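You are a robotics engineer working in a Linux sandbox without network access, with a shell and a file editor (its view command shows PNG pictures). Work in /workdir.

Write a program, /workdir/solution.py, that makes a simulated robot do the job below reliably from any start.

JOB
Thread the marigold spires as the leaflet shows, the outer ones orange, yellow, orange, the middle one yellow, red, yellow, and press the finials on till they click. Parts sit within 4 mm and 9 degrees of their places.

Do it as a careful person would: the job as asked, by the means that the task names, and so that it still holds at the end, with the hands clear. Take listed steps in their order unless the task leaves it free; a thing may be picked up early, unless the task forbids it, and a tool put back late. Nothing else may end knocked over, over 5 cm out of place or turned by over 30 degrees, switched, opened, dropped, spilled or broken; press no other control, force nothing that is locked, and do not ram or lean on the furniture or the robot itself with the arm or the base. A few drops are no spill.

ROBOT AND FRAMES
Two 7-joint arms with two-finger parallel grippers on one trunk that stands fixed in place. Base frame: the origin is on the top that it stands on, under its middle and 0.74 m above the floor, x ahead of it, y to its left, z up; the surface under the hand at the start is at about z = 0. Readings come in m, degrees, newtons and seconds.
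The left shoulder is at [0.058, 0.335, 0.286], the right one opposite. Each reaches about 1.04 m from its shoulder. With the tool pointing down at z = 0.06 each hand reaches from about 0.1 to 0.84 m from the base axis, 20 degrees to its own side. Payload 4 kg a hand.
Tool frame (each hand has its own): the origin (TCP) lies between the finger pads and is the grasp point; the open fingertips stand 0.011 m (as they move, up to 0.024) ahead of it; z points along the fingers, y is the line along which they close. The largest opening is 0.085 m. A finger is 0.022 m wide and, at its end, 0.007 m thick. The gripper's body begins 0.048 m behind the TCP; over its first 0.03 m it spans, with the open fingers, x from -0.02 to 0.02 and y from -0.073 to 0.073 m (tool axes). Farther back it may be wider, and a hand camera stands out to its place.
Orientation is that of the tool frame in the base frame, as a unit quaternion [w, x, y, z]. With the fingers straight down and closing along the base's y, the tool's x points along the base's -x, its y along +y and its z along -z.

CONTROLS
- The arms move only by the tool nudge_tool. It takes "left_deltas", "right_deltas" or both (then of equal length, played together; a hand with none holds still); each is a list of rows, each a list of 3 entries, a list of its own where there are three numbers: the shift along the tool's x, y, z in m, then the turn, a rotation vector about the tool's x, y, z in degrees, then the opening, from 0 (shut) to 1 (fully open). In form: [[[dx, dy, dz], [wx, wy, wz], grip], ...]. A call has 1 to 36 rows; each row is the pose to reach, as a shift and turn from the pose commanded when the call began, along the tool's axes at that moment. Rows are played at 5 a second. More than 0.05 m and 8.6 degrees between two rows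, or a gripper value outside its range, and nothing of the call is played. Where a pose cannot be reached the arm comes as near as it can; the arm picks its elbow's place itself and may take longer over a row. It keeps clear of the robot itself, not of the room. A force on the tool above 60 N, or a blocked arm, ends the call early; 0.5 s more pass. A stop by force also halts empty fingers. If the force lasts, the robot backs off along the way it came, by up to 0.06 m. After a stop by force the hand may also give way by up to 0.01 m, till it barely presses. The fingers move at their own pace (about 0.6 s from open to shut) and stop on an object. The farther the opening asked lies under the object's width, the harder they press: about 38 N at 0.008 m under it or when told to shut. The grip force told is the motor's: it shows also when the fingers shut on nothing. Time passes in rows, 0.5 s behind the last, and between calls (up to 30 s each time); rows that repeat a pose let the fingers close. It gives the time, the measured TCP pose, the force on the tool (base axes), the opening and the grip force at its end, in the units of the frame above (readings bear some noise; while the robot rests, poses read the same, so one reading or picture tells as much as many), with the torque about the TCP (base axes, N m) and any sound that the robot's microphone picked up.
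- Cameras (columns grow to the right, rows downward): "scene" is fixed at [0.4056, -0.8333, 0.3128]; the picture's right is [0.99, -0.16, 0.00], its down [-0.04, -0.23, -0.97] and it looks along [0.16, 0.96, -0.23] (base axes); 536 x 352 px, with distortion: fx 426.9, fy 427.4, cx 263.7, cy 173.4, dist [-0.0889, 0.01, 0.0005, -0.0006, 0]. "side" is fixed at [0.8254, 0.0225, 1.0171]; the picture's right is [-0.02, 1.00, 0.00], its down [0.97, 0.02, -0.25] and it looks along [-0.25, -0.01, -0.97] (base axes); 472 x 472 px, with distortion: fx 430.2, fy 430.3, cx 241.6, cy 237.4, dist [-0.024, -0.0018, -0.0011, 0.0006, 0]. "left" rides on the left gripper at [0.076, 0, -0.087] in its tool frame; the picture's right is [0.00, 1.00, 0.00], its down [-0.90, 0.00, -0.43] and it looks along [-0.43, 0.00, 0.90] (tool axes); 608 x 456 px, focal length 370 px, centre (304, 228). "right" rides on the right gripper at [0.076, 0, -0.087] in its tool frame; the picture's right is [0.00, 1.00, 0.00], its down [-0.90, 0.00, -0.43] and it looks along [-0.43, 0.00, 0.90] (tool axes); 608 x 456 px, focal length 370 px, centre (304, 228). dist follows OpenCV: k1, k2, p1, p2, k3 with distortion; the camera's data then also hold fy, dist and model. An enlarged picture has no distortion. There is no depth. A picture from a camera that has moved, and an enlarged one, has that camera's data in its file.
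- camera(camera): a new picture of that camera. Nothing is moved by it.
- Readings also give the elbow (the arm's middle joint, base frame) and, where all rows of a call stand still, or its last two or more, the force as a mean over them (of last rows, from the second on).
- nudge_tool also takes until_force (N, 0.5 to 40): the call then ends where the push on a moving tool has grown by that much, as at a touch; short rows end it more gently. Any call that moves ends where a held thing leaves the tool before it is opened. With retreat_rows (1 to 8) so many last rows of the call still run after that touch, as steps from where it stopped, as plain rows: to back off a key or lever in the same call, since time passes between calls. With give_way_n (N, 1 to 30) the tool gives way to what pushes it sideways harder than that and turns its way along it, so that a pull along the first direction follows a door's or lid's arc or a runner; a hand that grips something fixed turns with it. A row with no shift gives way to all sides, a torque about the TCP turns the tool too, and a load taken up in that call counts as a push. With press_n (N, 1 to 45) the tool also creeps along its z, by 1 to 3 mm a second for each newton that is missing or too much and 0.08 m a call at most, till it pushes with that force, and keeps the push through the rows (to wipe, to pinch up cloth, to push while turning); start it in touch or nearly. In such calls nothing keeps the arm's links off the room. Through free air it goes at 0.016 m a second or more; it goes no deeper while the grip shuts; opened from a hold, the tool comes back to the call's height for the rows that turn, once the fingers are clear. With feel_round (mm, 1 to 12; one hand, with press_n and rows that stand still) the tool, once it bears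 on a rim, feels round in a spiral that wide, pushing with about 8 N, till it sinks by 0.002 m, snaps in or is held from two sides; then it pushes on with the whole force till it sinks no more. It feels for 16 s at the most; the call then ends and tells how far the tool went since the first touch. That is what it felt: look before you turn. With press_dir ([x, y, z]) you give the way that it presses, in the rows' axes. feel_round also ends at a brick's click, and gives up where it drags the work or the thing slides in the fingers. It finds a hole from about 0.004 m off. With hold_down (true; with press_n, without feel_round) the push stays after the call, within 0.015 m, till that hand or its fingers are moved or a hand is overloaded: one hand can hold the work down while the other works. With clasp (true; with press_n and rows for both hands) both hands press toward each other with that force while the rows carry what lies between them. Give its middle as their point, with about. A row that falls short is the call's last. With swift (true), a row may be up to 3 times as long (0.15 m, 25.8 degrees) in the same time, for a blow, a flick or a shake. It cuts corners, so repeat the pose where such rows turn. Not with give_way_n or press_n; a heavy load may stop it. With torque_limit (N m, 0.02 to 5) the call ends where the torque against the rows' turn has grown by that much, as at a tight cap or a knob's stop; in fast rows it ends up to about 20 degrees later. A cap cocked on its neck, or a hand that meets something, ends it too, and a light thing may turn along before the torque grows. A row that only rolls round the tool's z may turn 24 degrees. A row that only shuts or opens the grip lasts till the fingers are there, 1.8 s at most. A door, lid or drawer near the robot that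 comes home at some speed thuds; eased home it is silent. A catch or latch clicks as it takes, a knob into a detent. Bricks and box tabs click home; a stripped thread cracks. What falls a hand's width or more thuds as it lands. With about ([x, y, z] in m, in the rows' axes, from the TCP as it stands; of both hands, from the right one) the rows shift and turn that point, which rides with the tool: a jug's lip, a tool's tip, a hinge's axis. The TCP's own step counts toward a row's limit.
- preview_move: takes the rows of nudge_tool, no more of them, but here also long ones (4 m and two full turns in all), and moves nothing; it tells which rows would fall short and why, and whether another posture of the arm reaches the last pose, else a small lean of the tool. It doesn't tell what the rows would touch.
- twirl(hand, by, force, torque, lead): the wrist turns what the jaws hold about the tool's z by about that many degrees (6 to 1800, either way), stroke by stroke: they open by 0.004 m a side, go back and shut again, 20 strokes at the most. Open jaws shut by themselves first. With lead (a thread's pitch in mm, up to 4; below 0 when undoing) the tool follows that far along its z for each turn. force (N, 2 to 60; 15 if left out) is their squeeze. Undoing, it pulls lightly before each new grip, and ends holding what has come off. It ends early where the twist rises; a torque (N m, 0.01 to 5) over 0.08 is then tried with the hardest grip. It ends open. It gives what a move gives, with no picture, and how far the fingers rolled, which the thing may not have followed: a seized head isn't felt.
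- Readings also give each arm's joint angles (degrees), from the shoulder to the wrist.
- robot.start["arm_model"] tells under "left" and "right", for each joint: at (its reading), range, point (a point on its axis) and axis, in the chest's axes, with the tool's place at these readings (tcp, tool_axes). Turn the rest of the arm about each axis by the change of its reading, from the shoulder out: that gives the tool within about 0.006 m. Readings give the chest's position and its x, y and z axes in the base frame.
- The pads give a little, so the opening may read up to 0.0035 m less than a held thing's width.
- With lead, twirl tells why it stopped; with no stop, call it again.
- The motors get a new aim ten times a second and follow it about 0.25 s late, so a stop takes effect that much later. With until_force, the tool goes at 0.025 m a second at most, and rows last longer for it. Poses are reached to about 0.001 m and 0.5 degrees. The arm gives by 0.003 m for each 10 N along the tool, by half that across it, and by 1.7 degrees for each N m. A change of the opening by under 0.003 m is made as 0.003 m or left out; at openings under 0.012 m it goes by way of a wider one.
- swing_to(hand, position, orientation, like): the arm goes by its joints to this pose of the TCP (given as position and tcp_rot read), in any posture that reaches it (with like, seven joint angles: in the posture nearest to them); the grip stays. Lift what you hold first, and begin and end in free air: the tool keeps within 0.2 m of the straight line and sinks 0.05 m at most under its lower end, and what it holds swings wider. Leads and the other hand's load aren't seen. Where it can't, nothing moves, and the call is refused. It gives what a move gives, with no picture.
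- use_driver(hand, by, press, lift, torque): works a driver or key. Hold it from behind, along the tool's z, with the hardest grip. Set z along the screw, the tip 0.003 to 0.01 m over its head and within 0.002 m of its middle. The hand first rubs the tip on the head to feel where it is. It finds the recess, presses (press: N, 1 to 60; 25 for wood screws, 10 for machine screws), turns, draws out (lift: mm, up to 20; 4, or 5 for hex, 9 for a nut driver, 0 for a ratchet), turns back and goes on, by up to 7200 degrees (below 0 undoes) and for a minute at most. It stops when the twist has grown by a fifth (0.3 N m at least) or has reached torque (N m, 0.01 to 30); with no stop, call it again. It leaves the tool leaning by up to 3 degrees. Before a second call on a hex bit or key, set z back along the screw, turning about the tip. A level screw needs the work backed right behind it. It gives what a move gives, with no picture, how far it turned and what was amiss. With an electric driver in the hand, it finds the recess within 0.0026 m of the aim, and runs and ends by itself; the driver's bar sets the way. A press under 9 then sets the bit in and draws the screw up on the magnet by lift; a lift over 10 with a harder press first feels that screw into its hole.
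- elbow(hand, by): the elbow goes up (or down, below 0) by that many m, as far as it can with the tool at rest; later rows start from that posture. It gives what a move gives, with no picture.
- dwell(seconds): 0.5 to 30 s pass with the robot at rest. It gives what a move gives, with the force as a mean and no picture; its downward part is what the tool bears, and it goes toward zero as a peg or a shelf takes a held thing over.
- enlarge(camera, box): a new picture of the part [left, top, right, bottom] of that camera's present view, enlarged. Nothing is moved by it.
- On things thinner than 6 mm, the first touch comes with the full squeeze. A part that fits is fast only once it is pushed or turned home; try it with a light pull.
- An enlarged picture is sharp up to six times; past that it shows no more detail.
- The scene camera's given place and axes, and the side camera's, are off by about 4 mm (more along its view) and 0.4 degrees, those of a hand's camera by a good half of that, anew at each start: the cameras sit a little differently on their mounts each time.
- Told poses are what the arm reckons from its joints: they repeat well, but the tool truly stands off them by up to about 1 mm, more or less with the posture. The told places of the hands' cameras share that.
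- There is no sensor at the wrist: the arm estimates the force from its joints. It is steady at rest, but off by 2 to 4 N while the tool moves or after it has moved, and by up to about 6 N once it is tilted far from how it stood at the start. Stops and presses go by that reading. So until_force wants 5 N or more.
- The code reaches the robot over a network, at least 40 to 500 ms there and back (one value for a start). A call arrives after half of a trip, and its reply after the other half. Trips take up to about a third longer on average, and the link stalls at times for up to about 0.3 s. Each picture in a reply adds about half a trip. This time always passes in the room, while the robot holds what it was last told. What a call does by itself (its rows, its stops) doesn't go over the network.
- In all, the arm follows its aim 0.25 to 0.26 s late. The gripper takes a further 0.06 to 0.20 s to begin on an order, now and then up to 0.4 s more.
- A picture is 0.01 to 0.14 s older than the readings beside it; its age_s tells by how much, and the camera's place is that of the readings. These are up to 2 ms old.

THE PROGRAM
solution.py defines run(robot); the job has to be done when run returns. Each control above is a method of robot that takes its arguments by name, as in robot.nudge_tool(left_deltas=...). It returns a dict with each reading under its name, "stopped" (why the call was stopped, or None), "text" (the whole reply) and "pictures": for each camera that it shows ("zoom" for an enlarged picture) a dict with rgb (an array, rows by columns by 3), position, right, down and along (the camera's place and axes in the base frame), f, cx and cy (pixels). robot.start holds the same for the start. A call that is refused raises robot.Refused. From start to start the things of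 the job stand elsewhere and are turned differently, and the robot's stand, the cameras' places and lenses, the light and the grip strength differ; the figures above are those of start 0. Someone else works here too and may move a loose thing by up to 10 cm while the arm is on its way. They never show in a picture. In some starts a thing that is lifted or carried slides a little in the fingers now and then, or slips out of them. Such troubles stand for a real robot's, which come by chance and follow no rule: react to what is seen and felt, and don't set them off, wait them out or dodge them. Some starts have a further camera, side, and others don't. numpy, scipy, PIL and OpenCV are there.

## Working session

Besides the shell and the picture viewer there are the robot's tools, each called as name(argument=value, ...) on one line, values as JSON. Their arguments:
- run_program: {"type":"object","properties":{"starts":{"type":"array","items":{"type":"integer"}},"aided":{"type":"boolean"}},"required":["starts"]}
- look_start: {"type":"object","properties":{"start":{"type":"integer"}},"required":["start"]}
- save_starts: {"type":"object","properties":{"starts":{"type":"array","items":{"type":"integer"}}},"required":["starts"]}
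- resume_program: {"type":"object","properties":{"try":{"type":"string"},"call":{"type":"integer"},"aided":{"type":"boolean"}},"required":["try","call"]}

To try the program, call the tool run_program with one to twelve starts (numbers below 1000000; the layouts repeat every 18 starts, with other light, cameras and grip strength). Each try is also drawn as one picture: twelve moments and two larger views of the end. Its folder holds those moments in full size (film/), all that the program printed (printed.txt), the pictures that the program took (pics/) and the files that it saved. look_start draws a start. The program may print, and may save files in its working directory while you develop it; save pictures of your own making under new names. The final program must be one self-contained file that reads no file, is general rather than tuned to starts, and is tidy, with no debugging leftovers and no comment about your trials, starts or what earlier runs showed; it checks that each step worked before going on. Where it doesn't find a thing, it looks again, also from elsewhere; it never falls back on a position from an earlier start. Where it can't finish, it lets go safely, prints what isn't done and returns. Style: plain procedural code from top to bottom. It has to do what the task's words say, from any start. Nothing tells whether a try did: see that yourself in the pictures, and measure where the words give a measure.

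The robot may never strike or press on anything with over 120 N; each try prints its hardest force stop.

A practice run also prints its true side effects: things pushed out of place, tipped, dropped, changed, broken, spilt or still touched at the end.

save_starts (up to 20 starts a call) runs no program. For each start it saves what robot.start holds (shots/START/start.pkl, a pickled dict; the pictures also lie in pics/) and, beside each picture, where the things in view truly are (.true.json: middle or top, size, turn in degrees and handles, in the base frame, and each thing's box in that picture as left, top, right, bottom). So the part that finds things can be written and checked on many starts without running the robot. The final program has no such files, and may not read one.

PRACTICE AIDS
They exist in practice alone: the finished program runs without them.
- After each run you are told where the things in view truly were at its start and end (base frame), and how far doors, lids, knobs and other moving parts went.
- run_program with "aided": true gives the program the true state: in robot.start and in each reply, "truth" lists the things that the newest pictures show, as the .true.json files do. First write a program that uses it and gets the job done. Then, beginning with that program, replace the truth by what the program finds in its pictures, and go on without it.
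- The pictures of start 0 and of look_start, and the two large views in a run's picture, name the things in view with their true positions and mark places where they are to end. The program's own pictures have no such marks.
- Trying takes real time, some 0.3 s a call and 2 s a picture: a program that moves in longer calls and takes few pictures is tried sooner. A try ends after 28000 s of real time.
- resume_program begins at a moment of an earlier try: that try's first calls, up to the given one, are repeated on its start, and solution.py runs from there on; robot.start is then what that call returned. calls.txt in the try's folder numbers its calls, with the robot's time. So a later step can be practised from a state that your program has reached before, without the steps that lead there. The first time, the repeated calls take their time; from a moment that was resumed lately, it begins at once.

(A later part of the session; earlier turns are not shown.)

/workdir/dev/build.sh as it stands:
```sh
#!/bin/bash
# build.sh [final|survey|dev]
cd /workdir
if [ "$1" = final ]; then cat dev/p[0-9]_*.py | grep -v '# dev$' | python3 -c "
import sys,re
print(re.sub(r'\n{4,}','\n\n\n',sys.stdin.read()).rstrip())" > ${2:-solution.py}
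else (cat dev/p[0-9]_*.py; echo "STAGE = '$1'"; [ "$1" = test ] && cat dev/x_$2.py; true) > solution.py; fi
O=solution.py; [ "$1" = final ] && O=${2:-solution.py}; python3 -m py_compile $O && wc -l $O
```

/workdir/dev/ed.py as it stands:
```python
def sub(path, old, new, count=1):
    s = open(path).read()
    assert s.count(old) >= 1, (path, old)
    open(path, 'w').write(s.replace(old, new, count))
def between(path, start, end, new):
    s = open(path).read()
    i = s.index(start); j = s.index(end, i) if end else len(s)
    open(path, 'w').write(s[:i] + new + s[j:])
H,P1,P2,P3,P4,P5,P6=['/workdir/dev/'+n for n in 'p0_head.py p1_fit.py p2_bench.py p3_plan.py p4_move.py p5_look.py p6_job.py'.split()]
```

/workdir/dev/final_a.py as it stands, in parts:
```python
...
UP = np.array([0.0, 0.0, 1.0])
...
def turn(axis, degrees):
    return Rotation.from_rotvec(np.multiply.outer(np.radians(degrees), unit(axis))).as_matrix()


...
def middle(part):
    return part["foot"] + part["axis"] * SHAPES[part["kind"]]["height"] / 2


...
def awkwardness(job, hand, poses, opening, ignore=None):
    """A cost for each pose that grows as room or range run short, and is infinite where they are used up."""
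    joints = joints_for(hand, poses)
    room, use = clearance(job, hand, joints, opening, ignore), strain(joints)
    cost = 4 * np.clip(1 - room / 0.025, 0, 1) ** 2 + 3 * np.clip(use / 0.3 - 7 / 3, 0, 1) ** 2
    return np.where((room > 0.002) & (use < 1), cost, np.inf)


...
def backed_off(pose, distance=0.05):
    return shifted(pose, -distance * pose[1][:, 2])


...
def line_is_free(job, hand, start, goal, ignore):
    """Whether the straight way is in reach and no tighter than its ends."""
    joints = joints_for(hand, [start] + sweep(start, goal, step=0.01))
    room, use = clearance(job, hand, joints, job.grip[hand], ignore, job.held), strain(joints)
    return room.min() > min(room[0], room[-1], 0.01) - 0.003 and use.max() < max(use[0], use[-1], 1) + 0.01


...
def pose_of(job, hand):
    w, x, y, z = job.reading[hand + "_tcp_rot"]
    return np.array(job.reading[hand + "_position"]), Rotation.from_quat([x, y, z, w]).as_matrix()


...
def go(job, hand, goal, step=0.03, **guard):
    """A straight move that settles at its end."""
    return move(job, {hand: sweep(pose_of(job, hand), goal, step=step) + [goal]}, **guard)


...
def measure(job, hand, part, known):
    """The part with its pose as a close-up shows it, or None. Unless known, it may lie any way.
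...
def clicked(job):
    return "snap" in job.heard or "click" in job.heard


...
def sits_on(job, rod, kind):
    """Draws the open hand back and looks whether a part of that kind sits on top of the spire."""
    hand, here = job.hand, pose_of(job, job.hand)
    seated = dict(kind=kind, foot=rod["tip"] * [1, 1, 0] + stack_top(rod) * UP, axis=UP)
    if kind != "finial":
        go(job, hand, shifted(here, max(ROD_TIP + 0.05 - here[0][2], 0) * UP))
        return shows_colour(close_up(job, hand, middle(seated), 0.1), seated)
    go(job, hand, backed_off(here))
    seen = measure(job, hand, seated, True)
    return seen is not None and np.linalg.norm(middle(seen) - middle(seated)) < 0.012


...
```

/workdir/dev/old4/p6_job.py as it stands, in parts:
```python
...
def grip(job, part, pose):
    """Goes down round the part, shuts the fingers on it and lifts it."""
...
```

```bash
cd /workdir; cat dev/p0_head.py dev/p3_plan.py
```

```text
"""Thread three marigold spires as the leaflet shows and press their finials on.

The hand cameras survey the bench. Each part is then measured from close by, picked up,
measured again in the fingers, and lowered over its rod, which is sighted from two sides
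just before. Lengths are in metres and angles in degrees. A tool pose is
(position, rotation matrix); a part's pose is its foot, the lower mouth of its bore, and
its axis, the direction from there to its top.
"""
import itertools
from types import SimpleNamespace

import cv2
import numpy as np
from scipy.spatial.transform import Rotation

UP = np.array([0.0, 0.0, 1.0])
HANDS = ("left", "right")

# The leaflet's steps, rod by rod.
LAYERS = (("leaf", "leaf", "leaf"),
          ("orange", "yellow", "orange"),
          ("yellow", "red", "yellow"),
          ("orange", "yellow", "orange"),
          ("finial", "finial", "finial"))

# The kit. An outline lists (radius, height) along the edges that show in a picture: of a finial its side,
# of the others the rings of the hub's top, whose petals cover the ring girth. The pads take a part at the
# height grip_at, with the fingertips up to bite beyond it. slants are the angles between the fingers and the
# part's axis with which it can go onto a rod. rests gives the height of its middle for each tilt in which it
# may be laid down, the handiest first.
MAT = np.array([0.24, 0.24, 0.008])
PLINTH = np.array([0.25, 0.085, 0.028])
LEAFLET = np.array([0.42, 0.297])
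LEAFLET_LEAN = 30.0
ROD_PITCH = 0.085
ROD_TIP = 0.150
ROD_RADIUS, ROD_POINT, ROD_END_RADIUS = 0.002, 0.003, 0.0008
SPIRE_TOP = 0.184
MARIGOLD = dict(
    height=0.032, radius=0.0225, paint="green", girth=(0.0195, 0.016),
    outline=np.array([[5.47, 32], [2.82, 32]]) / 1000, underside=np.array([[10.72, 0], [4.78, 0]]) / 1000,
    grip_at=0.016, bite=0.011, least_bite=0.004, open=0.75, shut=0.43,
    slants=(0, 12, -12, 24, -24), rests={0: 0.016, 43: 0.0195, 90: 0.0215})
LEAF = dict(
    height=0.016, radius=0.0275, paint="green", girth=(0.018, 0.006),
    outline=np.array([[11.02, 16], [2.89, 16]]) / 1000, underside=np.array([[11.0, 0], [4.9, 0]]) / 1000,
    grip_at=0.006, bite=0.007, least_bite=0.0, open=0.86, shut=0.56,
    slants=(0, 12, -12, 24, -24), rests={0: 0.008, 15: 0.014, 30: 0.02, 45: 0.024})
FINIAL = dict(
    height=0.042, radius=0.011, paint="brass",
    outline=np.array([[9.4, 0], [9.4, 12.05], [5.9, 15], [10.87, 22], [10.45, 26.75], [3.9, 35], [1.45, 42]]) / 1000,
    grip_at=0.0235, bite=0.009, least_bite=0.004, open=0.42, shut=0.1,
    slants=(48, 60, 36, 72, 84), rests={87: 0.012, 110: 0.0175, 0: 0.021})
SHAPES = dict(orange=MARIGOLD, yellow=MARIGOLD, red=MARIGOLD, leaf=LEAF, finial=FINIAL)

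# The robot.
SIDES = dict(left=np.array([1, 1, 1]), right=np.array([1, -1, 1]))
SHOULDER = np.array([0.06, 0.335, 0.286])
UPPER_ARM, FOREARM, WRIST_TO_TCP = 0.4208, 0.3144, 0.3095
FULL_OPENING = 0.085
CLEAR_OF_FINGERS = (np.arange(456)[:, None] < 280) | (np.abs(np.arange(608) - 304) < 94)

# The left hand's places (x, y, z, lean) for the survey; the right hand mirrors them. The first is its rest.
SURVEY = ((0.40, 0.46, 0.40, 0), (0.36, 0.22, 0.39, -5), (0.49, 0.13, 0.40, 0), (0.53, 0.36, 0.40, 0),
          (0.62, 0.13, 0.39, -25), (0.66, 0.27, 0.37, -45), (0.62, 0.42, 0.39, -25))
CELL = 0.0025
MEETING = np.array([0.48, 0.0, 0.38])


class Stuck(Exception):
    """The job cannot go on."""


def log(*words):  # dev
    with open("log.txt", "a") as file:  # dev
        print(*[np.round(w, 4).tolist() if isinstance(w, (float, np.ndarray, np.floating)) else w for w in words], file=file)  # dev


# ---------------------------------------------------------------- geometry

def unit(v):
    return v / np.maximum(np.linalg.norm(v, axis=-1, keepdims=True), 1e-12)


def dot(a, b):
    return np.sum(a * b, axis=-1)


def angle(a, b):
    return np.degrees(np.arccos(np.clip(dot(unit(a), unit(b)), -1, 1)))


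def turn(axis, degrees):
    return Rotation.from_rotvec(np.multiply.outer(np.radians(degrees), unit(axis))).as_matrix()


def euler(axes, degrees):
    return Rotation.from_euler(axes, degrees, degrees=True).as_matrix()


def turn_between(first, second):
    """The angle between orientations."""
    return np.degrees(Rotation.from_matrix(np.swapaxes(first, -1, -2) @ second).magnitude())


def align(a, b):
    """The smallest rotation that takes direction a to direction b."""
    return turn(np.cross(a, b) + 1e-9 * across(a)[0], angle(a, b))


def heading(degrees, from_up=90.0):
    """The direction of that azimuth which stands from_up degrees off the vertical."""
    return turn(UP, degrees) @ turn(np.array([0.0, 1, 0]), from_up) @ UP


def azimuth(direction):
    return np.degrees(np.arctan2(direction[1], direction[0]))


def across(axis):
    """Two unit vectors square to the axis and to each other."""
    first = unit(np.cross(axis, np.eye(3)[np.argmin(np.abs(axis))]))
    return first, np.cross(axis, first)


def pointing_down(yaw, lean=0.0):
    """Tool axes with the fingers down, the camera facing yaw, and the camera's side lowered by lean."""
    return turn(UP, yaw) @ turn(np.array([0.0, -1, 0]), lean) @ np.diag([-1.0, 1, -1])


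def middle(part):
    return part["foot"] + part["axis"] * SHAPES[part["kind"]]["height"] / 2


def in_tool(part, pose):
    return dict(part, foot=(part["foot"] - pose[0]) @ pose[1], axis=part["axis"] @ pose[1])


def in_base(part, pose):
    return dict(part, foot=pose[0] + pose[1] @ part["foot"], axis=pose[1] @ part["axis"])


def shifted(pose, shift):
    return pose[0] + shift, pose[1]


def box(centre, axes, size):
    return dict(centre=centre, axes=axes, half=np.asarray(size) / 2)


# ---------------------------------------------------------------- room for the hand, reach of the arm

def fingertip(opening):
    """How far the fingertips stand ahead of the TCP."""
    return np.interp(opening, [0.25, 0.36, 0.56, 0.76, 1], [0.0237, 0.0234, 0.0211, 0.0174, 0.0108])


def finger_corners(opening):
    return np.array([[x, side * (opening * FULL_OPENING / 2 + y), fingertip(opening)]
                     for x in (-0.011, 0, 0.011) for y in (0, 0.007) for side in (-1, 1)])


def hand_balls(opening):
    """Balls (x, y, z, radius) in tool axes that cover the fingers, the hand, its camera and the wrist."""
    gap, tip = opening * FULL_OPENING / 2, fingertip(opening)
    half = [(x, gap + 0.0035, tip - back, 0.004) for x in (-0.0075, 0.0075) for back in (0.0035, 0.014, 0.026)]
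    half += [(0, gap + 0.004, tip - 0.022, 0.011), (0, gap + 0.008, tip - 0.042, 0.014),
             (0, gap + 0.019, tip - 0.06, 0.015), (0, 0.052, -0.066 - 0.02 * opening, 0.017),
             (0, 0.018, -0.068, 0.022), (0.055, 0.025, -0.147, 0.028)]
    centre = [(0.076, 0, -0.087, 0.025), (0.05, 0, -0.1, 0.02), (-0.035, 0, -0.09, 0.025), (0, 0, -0.11, 0.042)]
    centre += [(0, 0, -back, 0.048) for back in (0.15, 0.19, 0.23, 0.27, 0.31)]
    return np.concatenate([half, np.multiply(half, [1, -1, 1, 1]), centre])


def box_distance(points, block):
    beyond = np.abs((points - block["centre"]) @ block["axes"]) - block["half"]
    return np.linalg.norm(np.maximum(beyond, 0), axis=-1) + np.minimum(beyond.max(axis=-1), 0)


def cylinder_distance(points, foot, axis, radius, height):
    along = (points - foot) @ axis
    sideways = np.linalg.norm(points - foot - along[..., None] * axis, axis=-1) - radius
    endways = np.abs(along - height / 2) - height / 2
    return np.hypot(np.maximum(sideways, 0), np.maximum(endways, 0)) + np.minimum(np.maximum(sideways, endways), 0)


def floor_at(job, points):
    """The height of what lies under the points: bench, mat or plinth."""
    height = np.zeros(points.shape[:-1])
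    for slab in job.mats + [job.plinth]:
        over = (np.abs((points - slab["centre"]) @ slab["axes"]) < slab["half"] + 0.003)[..., :2].all(axis=-1)
        height = np.maximum(height, over * 2 * slab["half"][2])
    return height


def stack_top(rod):
    return PLINTH[2] + sum(SHAPES[kind]["height"] for kind in rod["parts"])


def cylinders(job, hand, ignore):
    """The robot's posts, its resting upper arm, the loose parts and the spires as (foot, axis, radius, height)."""
    found = [(SHOULDER * SIDES[side] * [1, 1, 0], UP, *((0.06, 0.33) if side == hand else (0.085, 0.75)))
             for side in HANDS]
    found.append((np.zeros(3), UP, 0.05, 1.0))
    for part in job.parts:
        shape = SHAPES[part["kind"]]
        if part is not ignore:
            radius = shape["radius"] if part.get("measured") else max(shape["radius"] + 0.002, 0.022)
            found.append((part["foot"], part["axis"], radius, shape["height"]))
    for rod in job.rods:
        if rod is not ignore:
            base = rod["tip"] * [1, 1, 0]
            found.append((base, UP, 0.0275, min(stack_top(rod), 0.14)))
            found.append((base, UP, 0.012, SPIRE_TOP) if "finial" in rod["parts"] else (base, UP, 0.005, ROD_TIP))
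    return found


def joints_for(hand, poses):
    """For each pose the arm's joint angles with the elbow up. The right arm mirrors the left."""
    mirror = SIDES[hand]
    places, rotations = (np.array(column) for column in zip(*poses))
    wrists = (places - WRIST_TO_TCP * rotations[:, :, 2]) * mirror - SHOULDER
    span = np.linalg.norm(wrists, axis=1)
    bend, slack = np.degrees(np.arccos(np.clip(
        [(span ** 2 - UPPER_ARM ** 2 - FOREARM ** 2) / (2 * UPPER_ARM * FOREARM),
         (span ** 2 + UPPER_ARM ** 2 - FOREARM ** 2) / (2 * UPPER_ARM * span)], -1, 1)))
    bearing, lift = azimuth(wrists.T), angle(wrists, UP) - slack
    forearms = euler("ZY", np.column_stack([bearing, lift + bend]))
    wrist_turns = np.swapaxes(forearms, 1, 2) @ (rotations * np.outer(mirror, mirror)) @ turn(UP, 180)
    roll = np.degrees(np.arctan2(wrist_turns[:, 1, 2], wrist_turns[:, 0, 2]))
    twist = np.degrees(np.arctan2(wrist_turns[:, 2, 1], -wrist_turns[:, 2, 0]))
    return np.column_stack([-bearing, lift, 0 * lift, bend, roll, angle(wrist_turns[:, :, 2], UP), twist])


def arm_at(hand, joints):
    """For each row of joint angles the tool's place and orientation, the wrist and the elbow."""
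    mirror = SIDES[hand]
    upper_arms = euler("ZYZ", joints[:, :3] * [-1, 1, 1])
    forearms = upper_arms @ euler("YZ", joints[:, 3:5])
    tools = forearms @ euler("YZ", joints[:, 5:] + [0, 180])
    elbows = SHOULDER + UPPER_ARM * upper_arms[:, :, 2]
    wrists = elbows + FOREARM * forearms[:, :, 2]
    places = wrists + WRIST_TO_TCP * tools[:, :, 2]
    return places * mirror, tools * np.outer(mirror, mirror), wrists * mirror, elbows * mirror


def strain(joints):
    """How much of its handy range the arm uses; 1 is all of it. A straight wrist isn't handy."""
    return np.max(np.abs(joints - [0, 0, 0, 81, 0, 57, 0]) / [165, 120, 170, 61, 115, 55, 160], axis=1)


def body_balls(hand, joints, opening, held):
    """For each posture the centres of balls round hand, load and forearm; their radii; which aren't at the fingers."""
    places, rotations, wrists, elbows = arm_at(hand, joints)
    balls = hand_balls(opening)
    if held is not None:
        balls = np.vstack([balls, [*middle(held), 0.024]])
    forearm = wrists[:, None] + np.array([0.2, 0.4, 0.6])[:, None] * (elbows - wrists)[:, None]
    centres = np.concatenate([places[:, None] + np.einsum("nij,bj->nbi", rotations, balls[:, :3]), forearm], axis=1)
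    return centres, np.concatenate([balls[:, 3], [0.06] * 3]), np.concatenate([balls[:, 2] < -0.03, [True] * 3])


def clearance(job, hand, joints, opening, ignore=None, held=None):
    """For each posture the least distance of hand, load and forearm from anything."""
    centres, radii, behind_fingers = body_balls(hand, joints, opening, held)
    distances = [np.where(behind_fingers, centres[..., 2] - MAT[2], 1), box_distance(centres, job.plinth),
                 box_distance(centres, job.leaflet) - 0.012]
    distances += [cylinder_distance(centres, *cylinder) for cylinder in cylinders(job, hand, ignore)]
    return (np.min(distances, axis=0) - radii).min(axis=1)


def near_spires(job, hand, joints):
    """For each posture: whether the hand could meet the spires there, had someone pushed the plinth meanwhile."""
    top = SPIRE_TOP if any("finial" in rod["parts"] for rod in job.rods) else ROD_TIP
    zone = box(job.plinth["centre"] * [1, 1, 0], job.plinth["axes"], [0.44, 0.28, 2 * top + 0.02])
    centres, radii, _ = body_balls(hand, joints, job.grip[hand], job.held)
    return (box_distance(centres, zone) < radii).any(axis=1)


def awkwardness(job, hand, poses, opening, ignore=None):
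    """A cost for each pose that grows as room or range run short, and is infinite where they are used up."""
    joints = joints_for(hand, poses)
    room, use = clearance(job, hand, joints, opening, ignore), strain(joints)
    cost = 4 * np.clip(1 - room / 0.025, 0, 1) ** 2 + 3 * np.clip(use / 0.3 - 7 / 3, 0, 1) ** 2
    return np.where((room > 0.002) & (use < 1), cost, np.inf)


# ---------------------------------------------------------------- choosing grasps and ways

def grasp_poses(job, part, grip, rotations):
    """For each orientation the deepest grasp whose fingertips clear the floor, and its bite (-1 for none)."""
    closed = 2 * grip["radius"] / FULL_OPENING
    corners = np.concatenate([finger_corners(grip["open"]), finger_corners(closed)])
    bites = np.arange(grip["bite"], grip["least_bite"] - 0.0031, -0.0005)
    sideways = (0.008 * rotations[:, 2, :1] + grip.get("aside", 0)) * rotations[:, :, 0]
    places = ((part["foot"] + grip["grip_at"] * part["axis"] + sideways)[:, None]
              + (bites - fingertip(closed))[:, None] * rotations[:, None, :, 2])
    tips = places[:, :, None] + np.einsum("nij,cj->nci", rotations, corners)[:, None]
    clear = (tips[..., 2] > floor_at(job, tips) + 0.0015).all(axis=2)
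    deepest = clear.argmax(axis=1)
    poses = list(zip(places[np.arange(len(places)), deepest], rotations))
    return poses, np.where(clear.any(axis=1), bites[deepest], -1)


def backed_off(pose, distance=0.05):
    return shifted(pose, -distance * pose[1][:, 2])


def lifted(job, part, pose):
    """The pose straight above in which the part is clear of the bench and of any rod beside or in it."""
    at_rod = any(np.linalg.norm((part["foot"] - rod["tip"])[:2]) < 0.03 for rod in job.rods)
    return shifted(pose, (ROD_TIP + 0.015 - part["foot"][2] if at_rod else 0.04) * UP)


def holding_at(held, rotation, foot, axis=UP):
    """The tool pose next to that orientation which puts the held part at this foot and axis."""
    rotation = align(rotation @ held["axis"], axis) @ rotation
    return foot - rotation @ held["foot"], rotation


def rod_poses(held, rod, rotation):
    """The poses at a rod: two from which it is sighted past the part, one just over its tip and one to let go in."""
    over = holding_at(held, rotation, rod["tip"] + 0.007 * UP)
    if held["kind"] == "finial":
        looks = [shifted(over, 0.01 * UP + side * over[1][:, 1]) for side in (0.025, -0.025)]
    else:
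        looks = [(rod["tip"] - over[1] @ [0, side, 0.065], over[1]) for side in (-0.05, 0.05)]
    sink = min(ROD_TIP + 0.005 - stack_top(rod), over[0][2] - (ROD_TIP - 0.042))
    return looks + [over, shifted(over, -sink * UP)]


def placings(job, hand, held, rod):
    """The orientations in which this hand can put the held part on the rod, as (cost, orientation), best first."""
    rotations = pointing_down(np.arange(0, 360, 12))
    poses = [pose for rotation in rotations for pose in rod_poses(held, rod, rotation)]
    costs = awkwardness(job, hand, poses, SHAPES[held["kind"]]["open"], rod).reshape(-1, 4).max(axis=1)
    return [(costs[i], poses[4 * i][1]) for i in np.argsort(costs) if np.isfinite(costs[i])]


def cheapest(options):
    return sorted(options, key=lambda option: option["cost"])


def roomy_grasps(job, hand, part, grip, rotations):
    """The grasps in these orientations for which this hand has room, each with its cost."""
    poses, bites = grasp_poses(job, part, grip, rotations)
    stages = [stage for pose in poses for stage in (pose, backed_off(pose), lifted(job, part, pose))]
    costs = awkwardness(job, hand, stages, grip["open"], part).reshape(-1, 3).max(axis=1)
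    costs += 400 * (grip["bite"] - bites) + 8 * np.abs(rotations[:, 2, 1]) + 2 * (hand != job.hand)
    costs += turn_between(pose_of(job, hand)[1], rotations) / 150
    for failed in part.get("failed", []):
        costs += 20 * (turn_between(failed, rotations) < 20)
    return [dict(cost=costs[i], hand=hand, grip=grip, pose=poses[i], bite=bites[i], then="mat")
            for i in np.flatnonzero(np.isfinite(costs) & (bites > -1))]


def grasps(job, part, rod):
    """The ways to take the part across its axis, each with what follows: the rod, the other hand or a mat."""
    shape, found = SHAPES[part["kind"]], []
    for slant, hand in itertools.product(range(-168, 181, 12), HANDS):
        rotations = align(UP, part["axis"]) @ pointing_down(azimuth(part["axis"]) + np.arange(0, 360, 7.5), slant)
        rotations = rotations[rotations[:, 2, 2] < -0.6]
        options = roomy_grasps(job, hand, part, shape, rotations) if len(rotations) else []
        onward = options and slant in shape["slants"] and placings(job, hand, in_tool(part, options[0]["pose"]), rod)
        for grasp in options:
            if onward and grasp["bite"] > shape["least_bite"] - 0.0001:
                then, extra = "rod", onward[0][0] + shape["slants"].index(slant)
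            elif abs(slant) > 150 and part["kind"] != "finial":
                then, extra = "hand", 12 + (180 - abs(slant)) / 8
            else:
                off_rest = abs(abs(slant) - next(iter(shape["rests"])))
                then, extra = "mat", 17 + off_rest / 8 + 2 * (slant > 96) + grasp["pose"][1][2, 2]
            found.append(dict(grasp, cost=grasp["cost"] + extra, then=then))
            found[-1]["slant"] = slant  # dev
    return found


def rough_grasps(job, part):
    """Last resorts for a part that lies tight against something: wide jaws close on it from any side."""
    shape, found = SHAPES[part["kind"]], []
    for lean, aside, hand in itertools.product(range(-40, 41, 10), np.linspace(-0.01, 0.01, 5), HANDS):
        grip = dict(shape, open=max(shape["open"], 0.66), shut=0.1, aside=aside)
        for grasp in roomy_grasps(job, hand, part, grip, pointing_down(np.arange(0, 360, 10), lean)):
            held = in_tool(part, grasp["pose"])
            askew = abs(np.sin(2 * np.arcsin(np.clip(held["axis"][1], -1, 1))))
            off_pads = max(abs(middle(held)[0]) - 0.005, 0)
            found.append(dict(grasp, cost=grasp["cost"] + 40 + 6 * askew + 700 * off_pads))
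            found[-1]["slant"] = 1000 + lean  # dev
    return found


def meeting(job, giver, taker):
    """The best way for the hands to face each other, fingers crosswise: the giver's pose and the taker's axes."""
    opening, axis = SHAPES[job.held["kind"]]["open"], np.array([0, -1.0, 0]) * SIDES[giver]
    rotations = align(UP, axis) @ turn(UP, np.arange(0, 360, 15))
    giving = [holding_at(job.held, rotation, MEETING, axis) for rotation in rotations]
    taking = [(MEETING + 0.05 * axis, rotation @ np.diag([-1.0, 1, -1])) for rotation in rotations]
    costs = [awkwardness(job, hand, poses, opening) + strain(joints_for(hand, poses))
             for hand, poses in ((giver, giving), (taker, taking))]
    i, j = min(((i, (i + quarter) % 24) for i in range(24) for quarter in (6, 18)),
               key=lambda pair: costs[0][pair[0]] + costs[1][pair[1]])
    return giving[i], taking[j][1]


def layings(job, rod):
    """The ways to lay the held part on a free spot of a mat, easy to take for the rod, best first.

    Each has three poses: above the spot, on it and backed off.
    """
    kind, grip = job.held["kind"], job.held["grip"]
    steps = np.linspace(-0.08, 0.08, 7)
    grid = [mat["centre"] + mat["axes"] @ [x, y, MAT[2] / 2] for mat in job.mats for x in steps for y in steps]
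    spots = []
    for spot in sorted(grid, key=lambda spot: np.linalg.norm(spot - [0.42, 0, 0])):
        if all(np.linalg.norm(spot - other) > 0.062 for other in spots + [middle(part) for part in job.parts]):
            spots.append(spot)
    level = turn(UP, -azimuth(pointing_down(0) @ job.held["axis"])) @ pointing_down(0)
    found = []
    for spot in spots[:5]:
        onward = None
        for yaw in range(0, 360, 30):
            for rank, (tilt, rise) in enumerate(grip["rests"].items()):
                axis = heading(yaw, tilt)
                foot = spot + (rise + 0.0005) * UP - grip["height"] / 2 * axis
                pose = holding_at(job.held, turn(UP, yaw) @ level, foot, axis)
                poses = [shifted(pose, 0.04 * UP), pose, backed_off(pose)]
                cost = awkwardness(job, job.hand, poses, grip["open"]).max() + 3 * pose[1][2, 2]
                fingertips = pose[0] + finger_corners(grip["open"]) @ pose[1].T
                if np.isfinite(cost) and pose[1][2, 2] < -0.25 and fingertips[:, 2].min() > MAT[2] - 0.001:
                    if onward is None or kind == "finial":
                        lying = in_base(job.held, pose) if kind == "finial" else dict(kind=kind, foot=spot, axis=UP)
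                        onward = min([grasp["cost"] for grasp in grasps(job, lying, rod)], default=99)
                    found.append((cost + onward + 8 * rank, poses))
                    break
    found.sort(key=lambda laying: laying[0])
    log("layings", [(round(float(c), 1), middle(in_base(job.held, p[1])).round(3).tolist(), in_base(job.held, p[1])["axis"].round(2).tolist()) for c, p in found[:3]])  # dev
    return [poses for _, poses in found]


def sweep(start, goal, step=0.044):
    """Poses from start to goal along a line, turning evenly."""
    spin = Rotation.from_matrix(goal[1] @ start[1].T).as_rotvec()
    count = max(np.linalg.norm(goal[0] - start[0]) / step, turn_between(start[1], goal[1]) / 7.6)
    shares = np.linspace(0, 1, int(count) + 2)[1:, None]
    return list(zip(start[0] + shares * (goal[0] - start[0]),
                    Rotation.from_rotvec(shares * spin).as_matrix() @ start[1]))


def line_is_free(job, hand, start, goal, ignore):
    """Whether the straight way is in reach and no tighter than its ends."""
    joints = joints_for(hand, [start] + sweep(start, goal, step=0.01))
    room, use = clearance(job, hand, joints, job.grip[hand], ignore, job.held), strain(joints)
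    return room.min() > min(room[0], room[-1], 0.01) - 0.003 and use.max() < max(use[0], use[-1], 1) + 0.01


def perches(job, hand, pose, ignore):
    """Poses in free air, straight over this one or drawn in toward the shoulder, as (length of way, pose)."""
    inward = unit((SHOULDER * SIDES[hand] - pose[0]) * [1, 1, 0])
    rises = np.unique(np.maximum(np.array([0.13, 0.18, 0.22, 0.26, 0.3, 0.35, 0.41]) - pose[0][2], 0))
    shifts = np.unique([rise * (UP + pull * inward) for rise in rises for pull in (0, 0.6, 1.2)], axis=0)
    return [(np.linalg.norm(shift), shifted(pose, shift)) for shift in shifts
            if line_is_free(job, hand, pose, shifted(pose, shift), ignore)
            and strain(joints_for(hand, [shifted(pose, shift)]))[0] < 1]


def swing_risk(job, hand, first, last):
    """For a swing between two postures: 0 if it is free, 1 if it passes low beside the spires, else infinite."""
    joints = np.linspace(first, last, 8 + int(np.abs(last - first).max() / 3))
    room = clearance(job, hand, joints, job.grip[hand], None, job.held)
    if room.min() < 0.035 or arm_at(hand, joints)[0][:, 2].min() < 0.11:
        return np.inf
    return int(near_spires(job, hand, joints).any())
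```

```bash
cd /workdir; python3 - <<'E'
import sys; sys.path.insert(0,'dev')
from ed import *
sub(P6, '''    go(job, hand, backed_off(here))
    seen = measure(job, hand, seated, True)
    return seen is not None and np.linalg.norm(middle(seen) - middle(seated)) < 0.012
''', '''    place, axes = backed_off(here)
    for yaw in (0, 20, -20):  # another spire right behind it can hide the finial's outline
        view = rod["tip"] + turn(UP, yaw) @ (place - rod["tip"]), turn(UP, yaw) @ axes
        if yaw == 0 or (np.isfinite(awkwardness(job, hand, [view], job.grip[hand])[0])
                        and line_is_free(job, hand, pose_of(job, hand), view, rod)):
            go(job, hand, view)
            seen = measure(job, hand, seated, True)
            if seen is not None and np.linalg.norm(middle(seen) - middle(seated)) < 0.012:
                return True
    return clicked(job)
''')
E
dev/build.sh dev; cat dev/rep.py | head -60; ls; ls runs 2>/dev/null | tail -3
```

```text
1640 solution.py
import sys,glob,re,numpy as np,collections
for d in sorted(glob.glob(f'/workdir/runs/{sys.argv[1]}_*'),key=lambda d:int(d.split('start')[1])):
    L=open(d+'/log.txt').read().split('\n');C=collections.Counter();E=collections.defaultdict(list);ag=collections.defaultdict(list);k=None
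    for i,l in enumerate(L):
        for key in ('===','LOST','preview','no way','survey','layings','REFUSED','swing risk','stopped at depth','rod ','withdraw','handover'):
            if l.startswith(key): C[key.strip()]+=1
        if l.startswith('grasp') and 'then rod' not in l: C['indirect']+=1
        if l.startswith('move') and ('snap' in l or 'click' in l): C['snap']+=1
        if l.startswith('move') and 'thud' in l: C['thud']+=1
        m=re.match(r'measure (\w+) .* truth \(([\d.]+),',l)
        if m:
            k='mari' if m[1] in('orange','yellow','red') else m[1]
            E[k].append(float(m[2]))
        m=re.match(r'   fit .* agree ([\d.]+)',l)
        if m: ag['a'].append(float(m[1]))
    print(d.split('/')[-1],dict(C),{k:'%.1f/%.1f'%(np.median(v),max(v)) for k,v in E.items()},'agree',np.sort(ag['a'])[:3],[l.split('] [')[1] for l in L if l.startswith('calibrate')])
__pycache__
dev
pics
runs
shots
solution.py
start0
036_start72
036_start73
036_start74
```

run_program(starts=[69])

```text
start 69: the program ran to its end; ended at 1031 s after 585 calls; force stops 0; side effects: none; picture: runs/037_start69/film.png
truly, at the start (base frame, m): teak plinth middle [0.514, 0.012, 0.075], turned -47.0 degrees; leaf ring middle [0.548, -0.355, 0.016], turned -5.0 degrees; leaf ring middle [0.51, -0.266, 0.016], turned -158.0 degrees; leaf ring middle [0.534, -0.187, 0.016], turned -133.0 degrees; orange silk marigold middle [0.649, 0.221, 0.024], turned -175.0 degrees; yellow silk marigold middle [0.636, 0.381, 0.024], turned -135.0 degrees; orange silk marigold middle [0.642, 0.301, 0.024], turned -95.0 degrees; yellow silk marigold middle [0.556, 0.374, 0.024], turned -55.0 degrees; red silk marigold middle [0.472, 0.393, 0.024], turned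 176.0 degrees; yellow silk marigold middle [0.489, 0.208, 0.024], turned 25.0 degrees; orange silk marigold middle [0.569, 0.215, 0.024], turned 65.0 degrees; yellow silk marigold middle [0.483, 0.288, 0.024], turned 105.0 degrees; orange silk marigold middle [0.562, 0.294, 0.024], turned 145.0 degrees; brass finial middle [0.641, -0.379, 0.019], turned 90.0 degrees; brass finial middle [0.628, -0.298, 0.019], turned 67.0 degrees; brass finial middle [0.621, -0.176, 0.019], turned 102.0 degrees
truly, at the end (base frame, m): teak plinth middle [0.514, 0.013, 0.075], turned -46.0 degrees; leaf ring middle [0.572, -0.049, 0.036], turned -9.0 degrees; leaf ring middle [0.514, 0.013, 0.036], turned -153.0 degrees; leaf ring middle [0.455, 0.073, 0.036], turned -134.0 degrees; orange silk marigold middle [0.572, -0.048, 0.124], turned 178.0 degrees; yellow silk marigold middle [0.455, 0.074, 0.092], turned -131.0 degrees; orange silk marigold middle [0.456, 0.074, 0.06], turned -92.0 degrees; yellow silk marigold middle [0.572, -0.049, 0.092], turned -58.0 degrees; red silk marigold middle [0.513, 0.013, 0.092], turned 180.0 degrees; yellow silk marigold middle [0.513, 0.013, 0.124], turned 21.0 degrees; orange silk marigold middle [0.454, 0.075, 0.124], turned 59.0 degrees; yellow silk marigold middle [0.514, 0.012, 0.06], turned 117.0 degrees; orange silk marigold middle [0.573, -0.049, 0.06], turned 146.0 degrees; brass finial middle [0.514, 0.013, 0.162], turned 171.0 degrees; brass finial middle [0.572, -0.049, 0.162], turned -93.0 degrees; brass finial middle [0.455, 0.074, 0.162], turned 147.0 degrees
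end t=1031 surveys 1 troubles 0
```

```bash
cd /workdir; python3 dev/rep.py 037; tail -n 22 runs/037_start69/log.txt | cut -c1-230
```

```text
037_start69 {'survey': 1, '===': 15, 'rod': 16, 'stopped at depth': 6, 'snap': 3} {} agree [0.52 0.57 0.59] ['-1.1498, -0.726, -3.3604] miss 0.1633', '-2.4916, -0.5253, 5.1427] miss 0.5028']
   fit [0.4563, 0.0742, 0.1573] [0.0014, -0.001, 1.0] petals 0.00 agree 0.75 painted 0.80
measure finial [0.4563, 0.0742, 0.1783] tilt 0.1 az -36 truth 
held [11.9425, -0.6764, 30.7543] [-0.7365, 0.0413, -0.6752]
move right 1 [0.4455, 0.0848, 0.1866] err [-0.7, -0.6, 0.1] 0.3 F [-1.2, 0.5, -0.8] 0.0211 40.7 [68, 54, 0, 62, 42, 89, 52] eo=0.01  t=1004
move right 4 [0.4455, 0.0848, 0.1716] err [-0.8, 0.8, 0.4] 0.5 F [-1.3, 0.7, 1.8] 0.0211 40.8 [69, 55, 0, 63, 43, 88, 51] eo=0.01  t=1005
move right 2 [0.4447, 0.0856, 0.17] err [0.2, 0.1, 1.9] 0.1 F [-2.8, -0.3, 4.2] 0.0211 41.2 [69, 55, 0, 63, 43, 88, 51] eo=0.01  t=1007
move right 2 [0.4447, 0.0856, 0.1699] err [0.2, 0.0, 1.9] 0.2 F [-3.7, 0.1, 7.3] 0.0211 41.1 [69, 55, 0, 63, 43, 88, 51] eo=0.01  t=1008
move right 2 [0.4447, 0.0856, 0.1698] err [0.2, 0.0, 1.9] 0.5 F [-2.7, 0.6, 9.8] 0.0211 40.9 [69, 55, 0, 63, 43, 87, 50] eo=0.01  t=1009
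move right 2 [0.4447, 0.0856, 0.1697] err [0.3, 0.3, 1.8] 0.2 F [-2.9, -0.6, 13.2] 0.0211 40.9 [69, 55, 0, 63, 43, 88, 50] eo=0.01  t=1011
move right 2 [0.4447, 0.0856, 0.1695] err [0.4, 0.5, 1.8] 0.2 F [-3.8, -0.1, 16.2] 0.0211 40.8 [69, 55, 0, 63, 43, 87, 50] eo=0.01  t=1012
move right 2 [0.4447, 0.0856, 0.1693] err [0.4, 0.4, 1.8] 0.2 F [-2.6, 0.4, 18.8] 0.0211 40.8 [69, 55, 0, 63, 43, 87, 49] eo=0.01  t=1013
move right 2 [0.4447, 0.0856, 0.1691] err [0.1, 0.4, 1.2] 0.2 F [-3.5, 0.0, 20.2] 0.0207 40.3 [69, 55, 0, 63, 43, 87, 49] eo=0.01 ['heard: snap'] t=1015
move right 1 [0.4466, 0.0877, 0.1826] err [-1.3, -1.3, -12.1] 0.7 F [-2.1, 0.4, 2.1] 0.0211 41.2 [69, 55, 0, 63, 43, 87, 50] eo=0.01  t=1016
move right 4 [0.4453, 0.0864, 0.1705] err [-0.4, -0.4, -0.1] 0.2 F [0.6, 1.4, 0.2] 0.0357 0.1 [69, 55, 0, 63, 43, 87, 50] eo=0.01  t=1019
move right 3 [0.4189, 0.1125, 0.2038] err [0.8, -0.3, -0.1] 0.7 F [-1.0, 1.6, -0.3] 0.0357 0.0 [71, 55, -1, 56, 42, 94, 53] eo=0.01  t=1020
   fit [0.451, 0.0784, 0.1414] [0.1456, -0.1278, 0.981] petals 0.00 agree 0.52 painted 0.96
move right 4 [0.408, 0.0976, 0.2038] err [0.1, 0.4, -0.7] 0.1 F [0.3, 1.9, -0.5] 0.0357 0.1 [73, 44, -3, 82, 51, 75, 52] eo=0.02  t=1023
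   fit [0.4505, 0.0782, 0.1416] [0.1303, -0.1018, 0.9862] petals 0.00 agree 0.59 painted 0.91
measure finial [0.4532, 0.076, 0.1623] tilt 9.5 az -38 truth 
move right 2 [0.4081, 0.098, 0.26] err [0.5, -0.1, 0.3] 0.2 F [-1.4, 1.4, -0.8] 0.0357 0.0 [73, 39, -4, 78, 50, 80, 58] eo=0.02  t=1025
swing right [0.5001, -0.2495, 0.3225] err [0.1, -0.2, -0.2] dq [-46, -16, 2, 2, -25, 5, -19] off [0, 0, 0, 0, 0, 0, 1] dt=3.2  t=1028
swing right [0.4, -0.46, 0.4] err [0.1, -0.3, -0.4] dq [-46, -16, 2, 2, -25, 6, -20] off [3, 0, 5, 0, -1, 0, 2] dt=3.1  t=1031
```

```bash
cd /workdir; dev/build.sh final; cp solution.py dev/final_b.py; md5sum solution.py; awk 'length>120' solution.py | wc -l; grep -nE 'log\(|STAGE|truth|open\(|# dev|print\(' solution.py; python3 -m pyflakes solution.py 2>&1 | head; diff dev/final_a.py solution.py
```

```text
1593 solution.py
f460552d0d40955dd0be2966e2b6aa8b  solution.py
0
1583:        print("Stopped:", reason)
1593:            print(f"Not done on rod {number + 1}:", ", ".join(missing) or "no click was heard from the finial")
python3.13: No module named pyflakes
1464,1466c1464,1473
<     go(job, hand, backed_off(here))
<     seen = measure(job, hand, seated, True)
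<     return seen is not None and np.linalg.norm(middle(seen) - middle(seated)) < 0.012
---
>     place, axes = backed_off(here)
>     for yaw in (0, 20, -20):  # another spire right behind it can hide the finial's outline
>         view = rod["tip"] + turn(UP, yaw) @ (place - rod["tip"]), turn(UP, yaw) @ axes
>         if yaw == 0 or (np.isfinite(awkwardness(job, hand, [view], job.grip[hand])[0])
>                         and line_is_free(job, hand, pose_of(job, hand), view, rod)):
>             go(job, hand, view)
>             seen = measure(job, hand, seated, True)
>             if seen is not None and np.linalg.norm(middle(seen) - middle(seated)) < 0.012:
>                 return True
>     return clicked(job)
```

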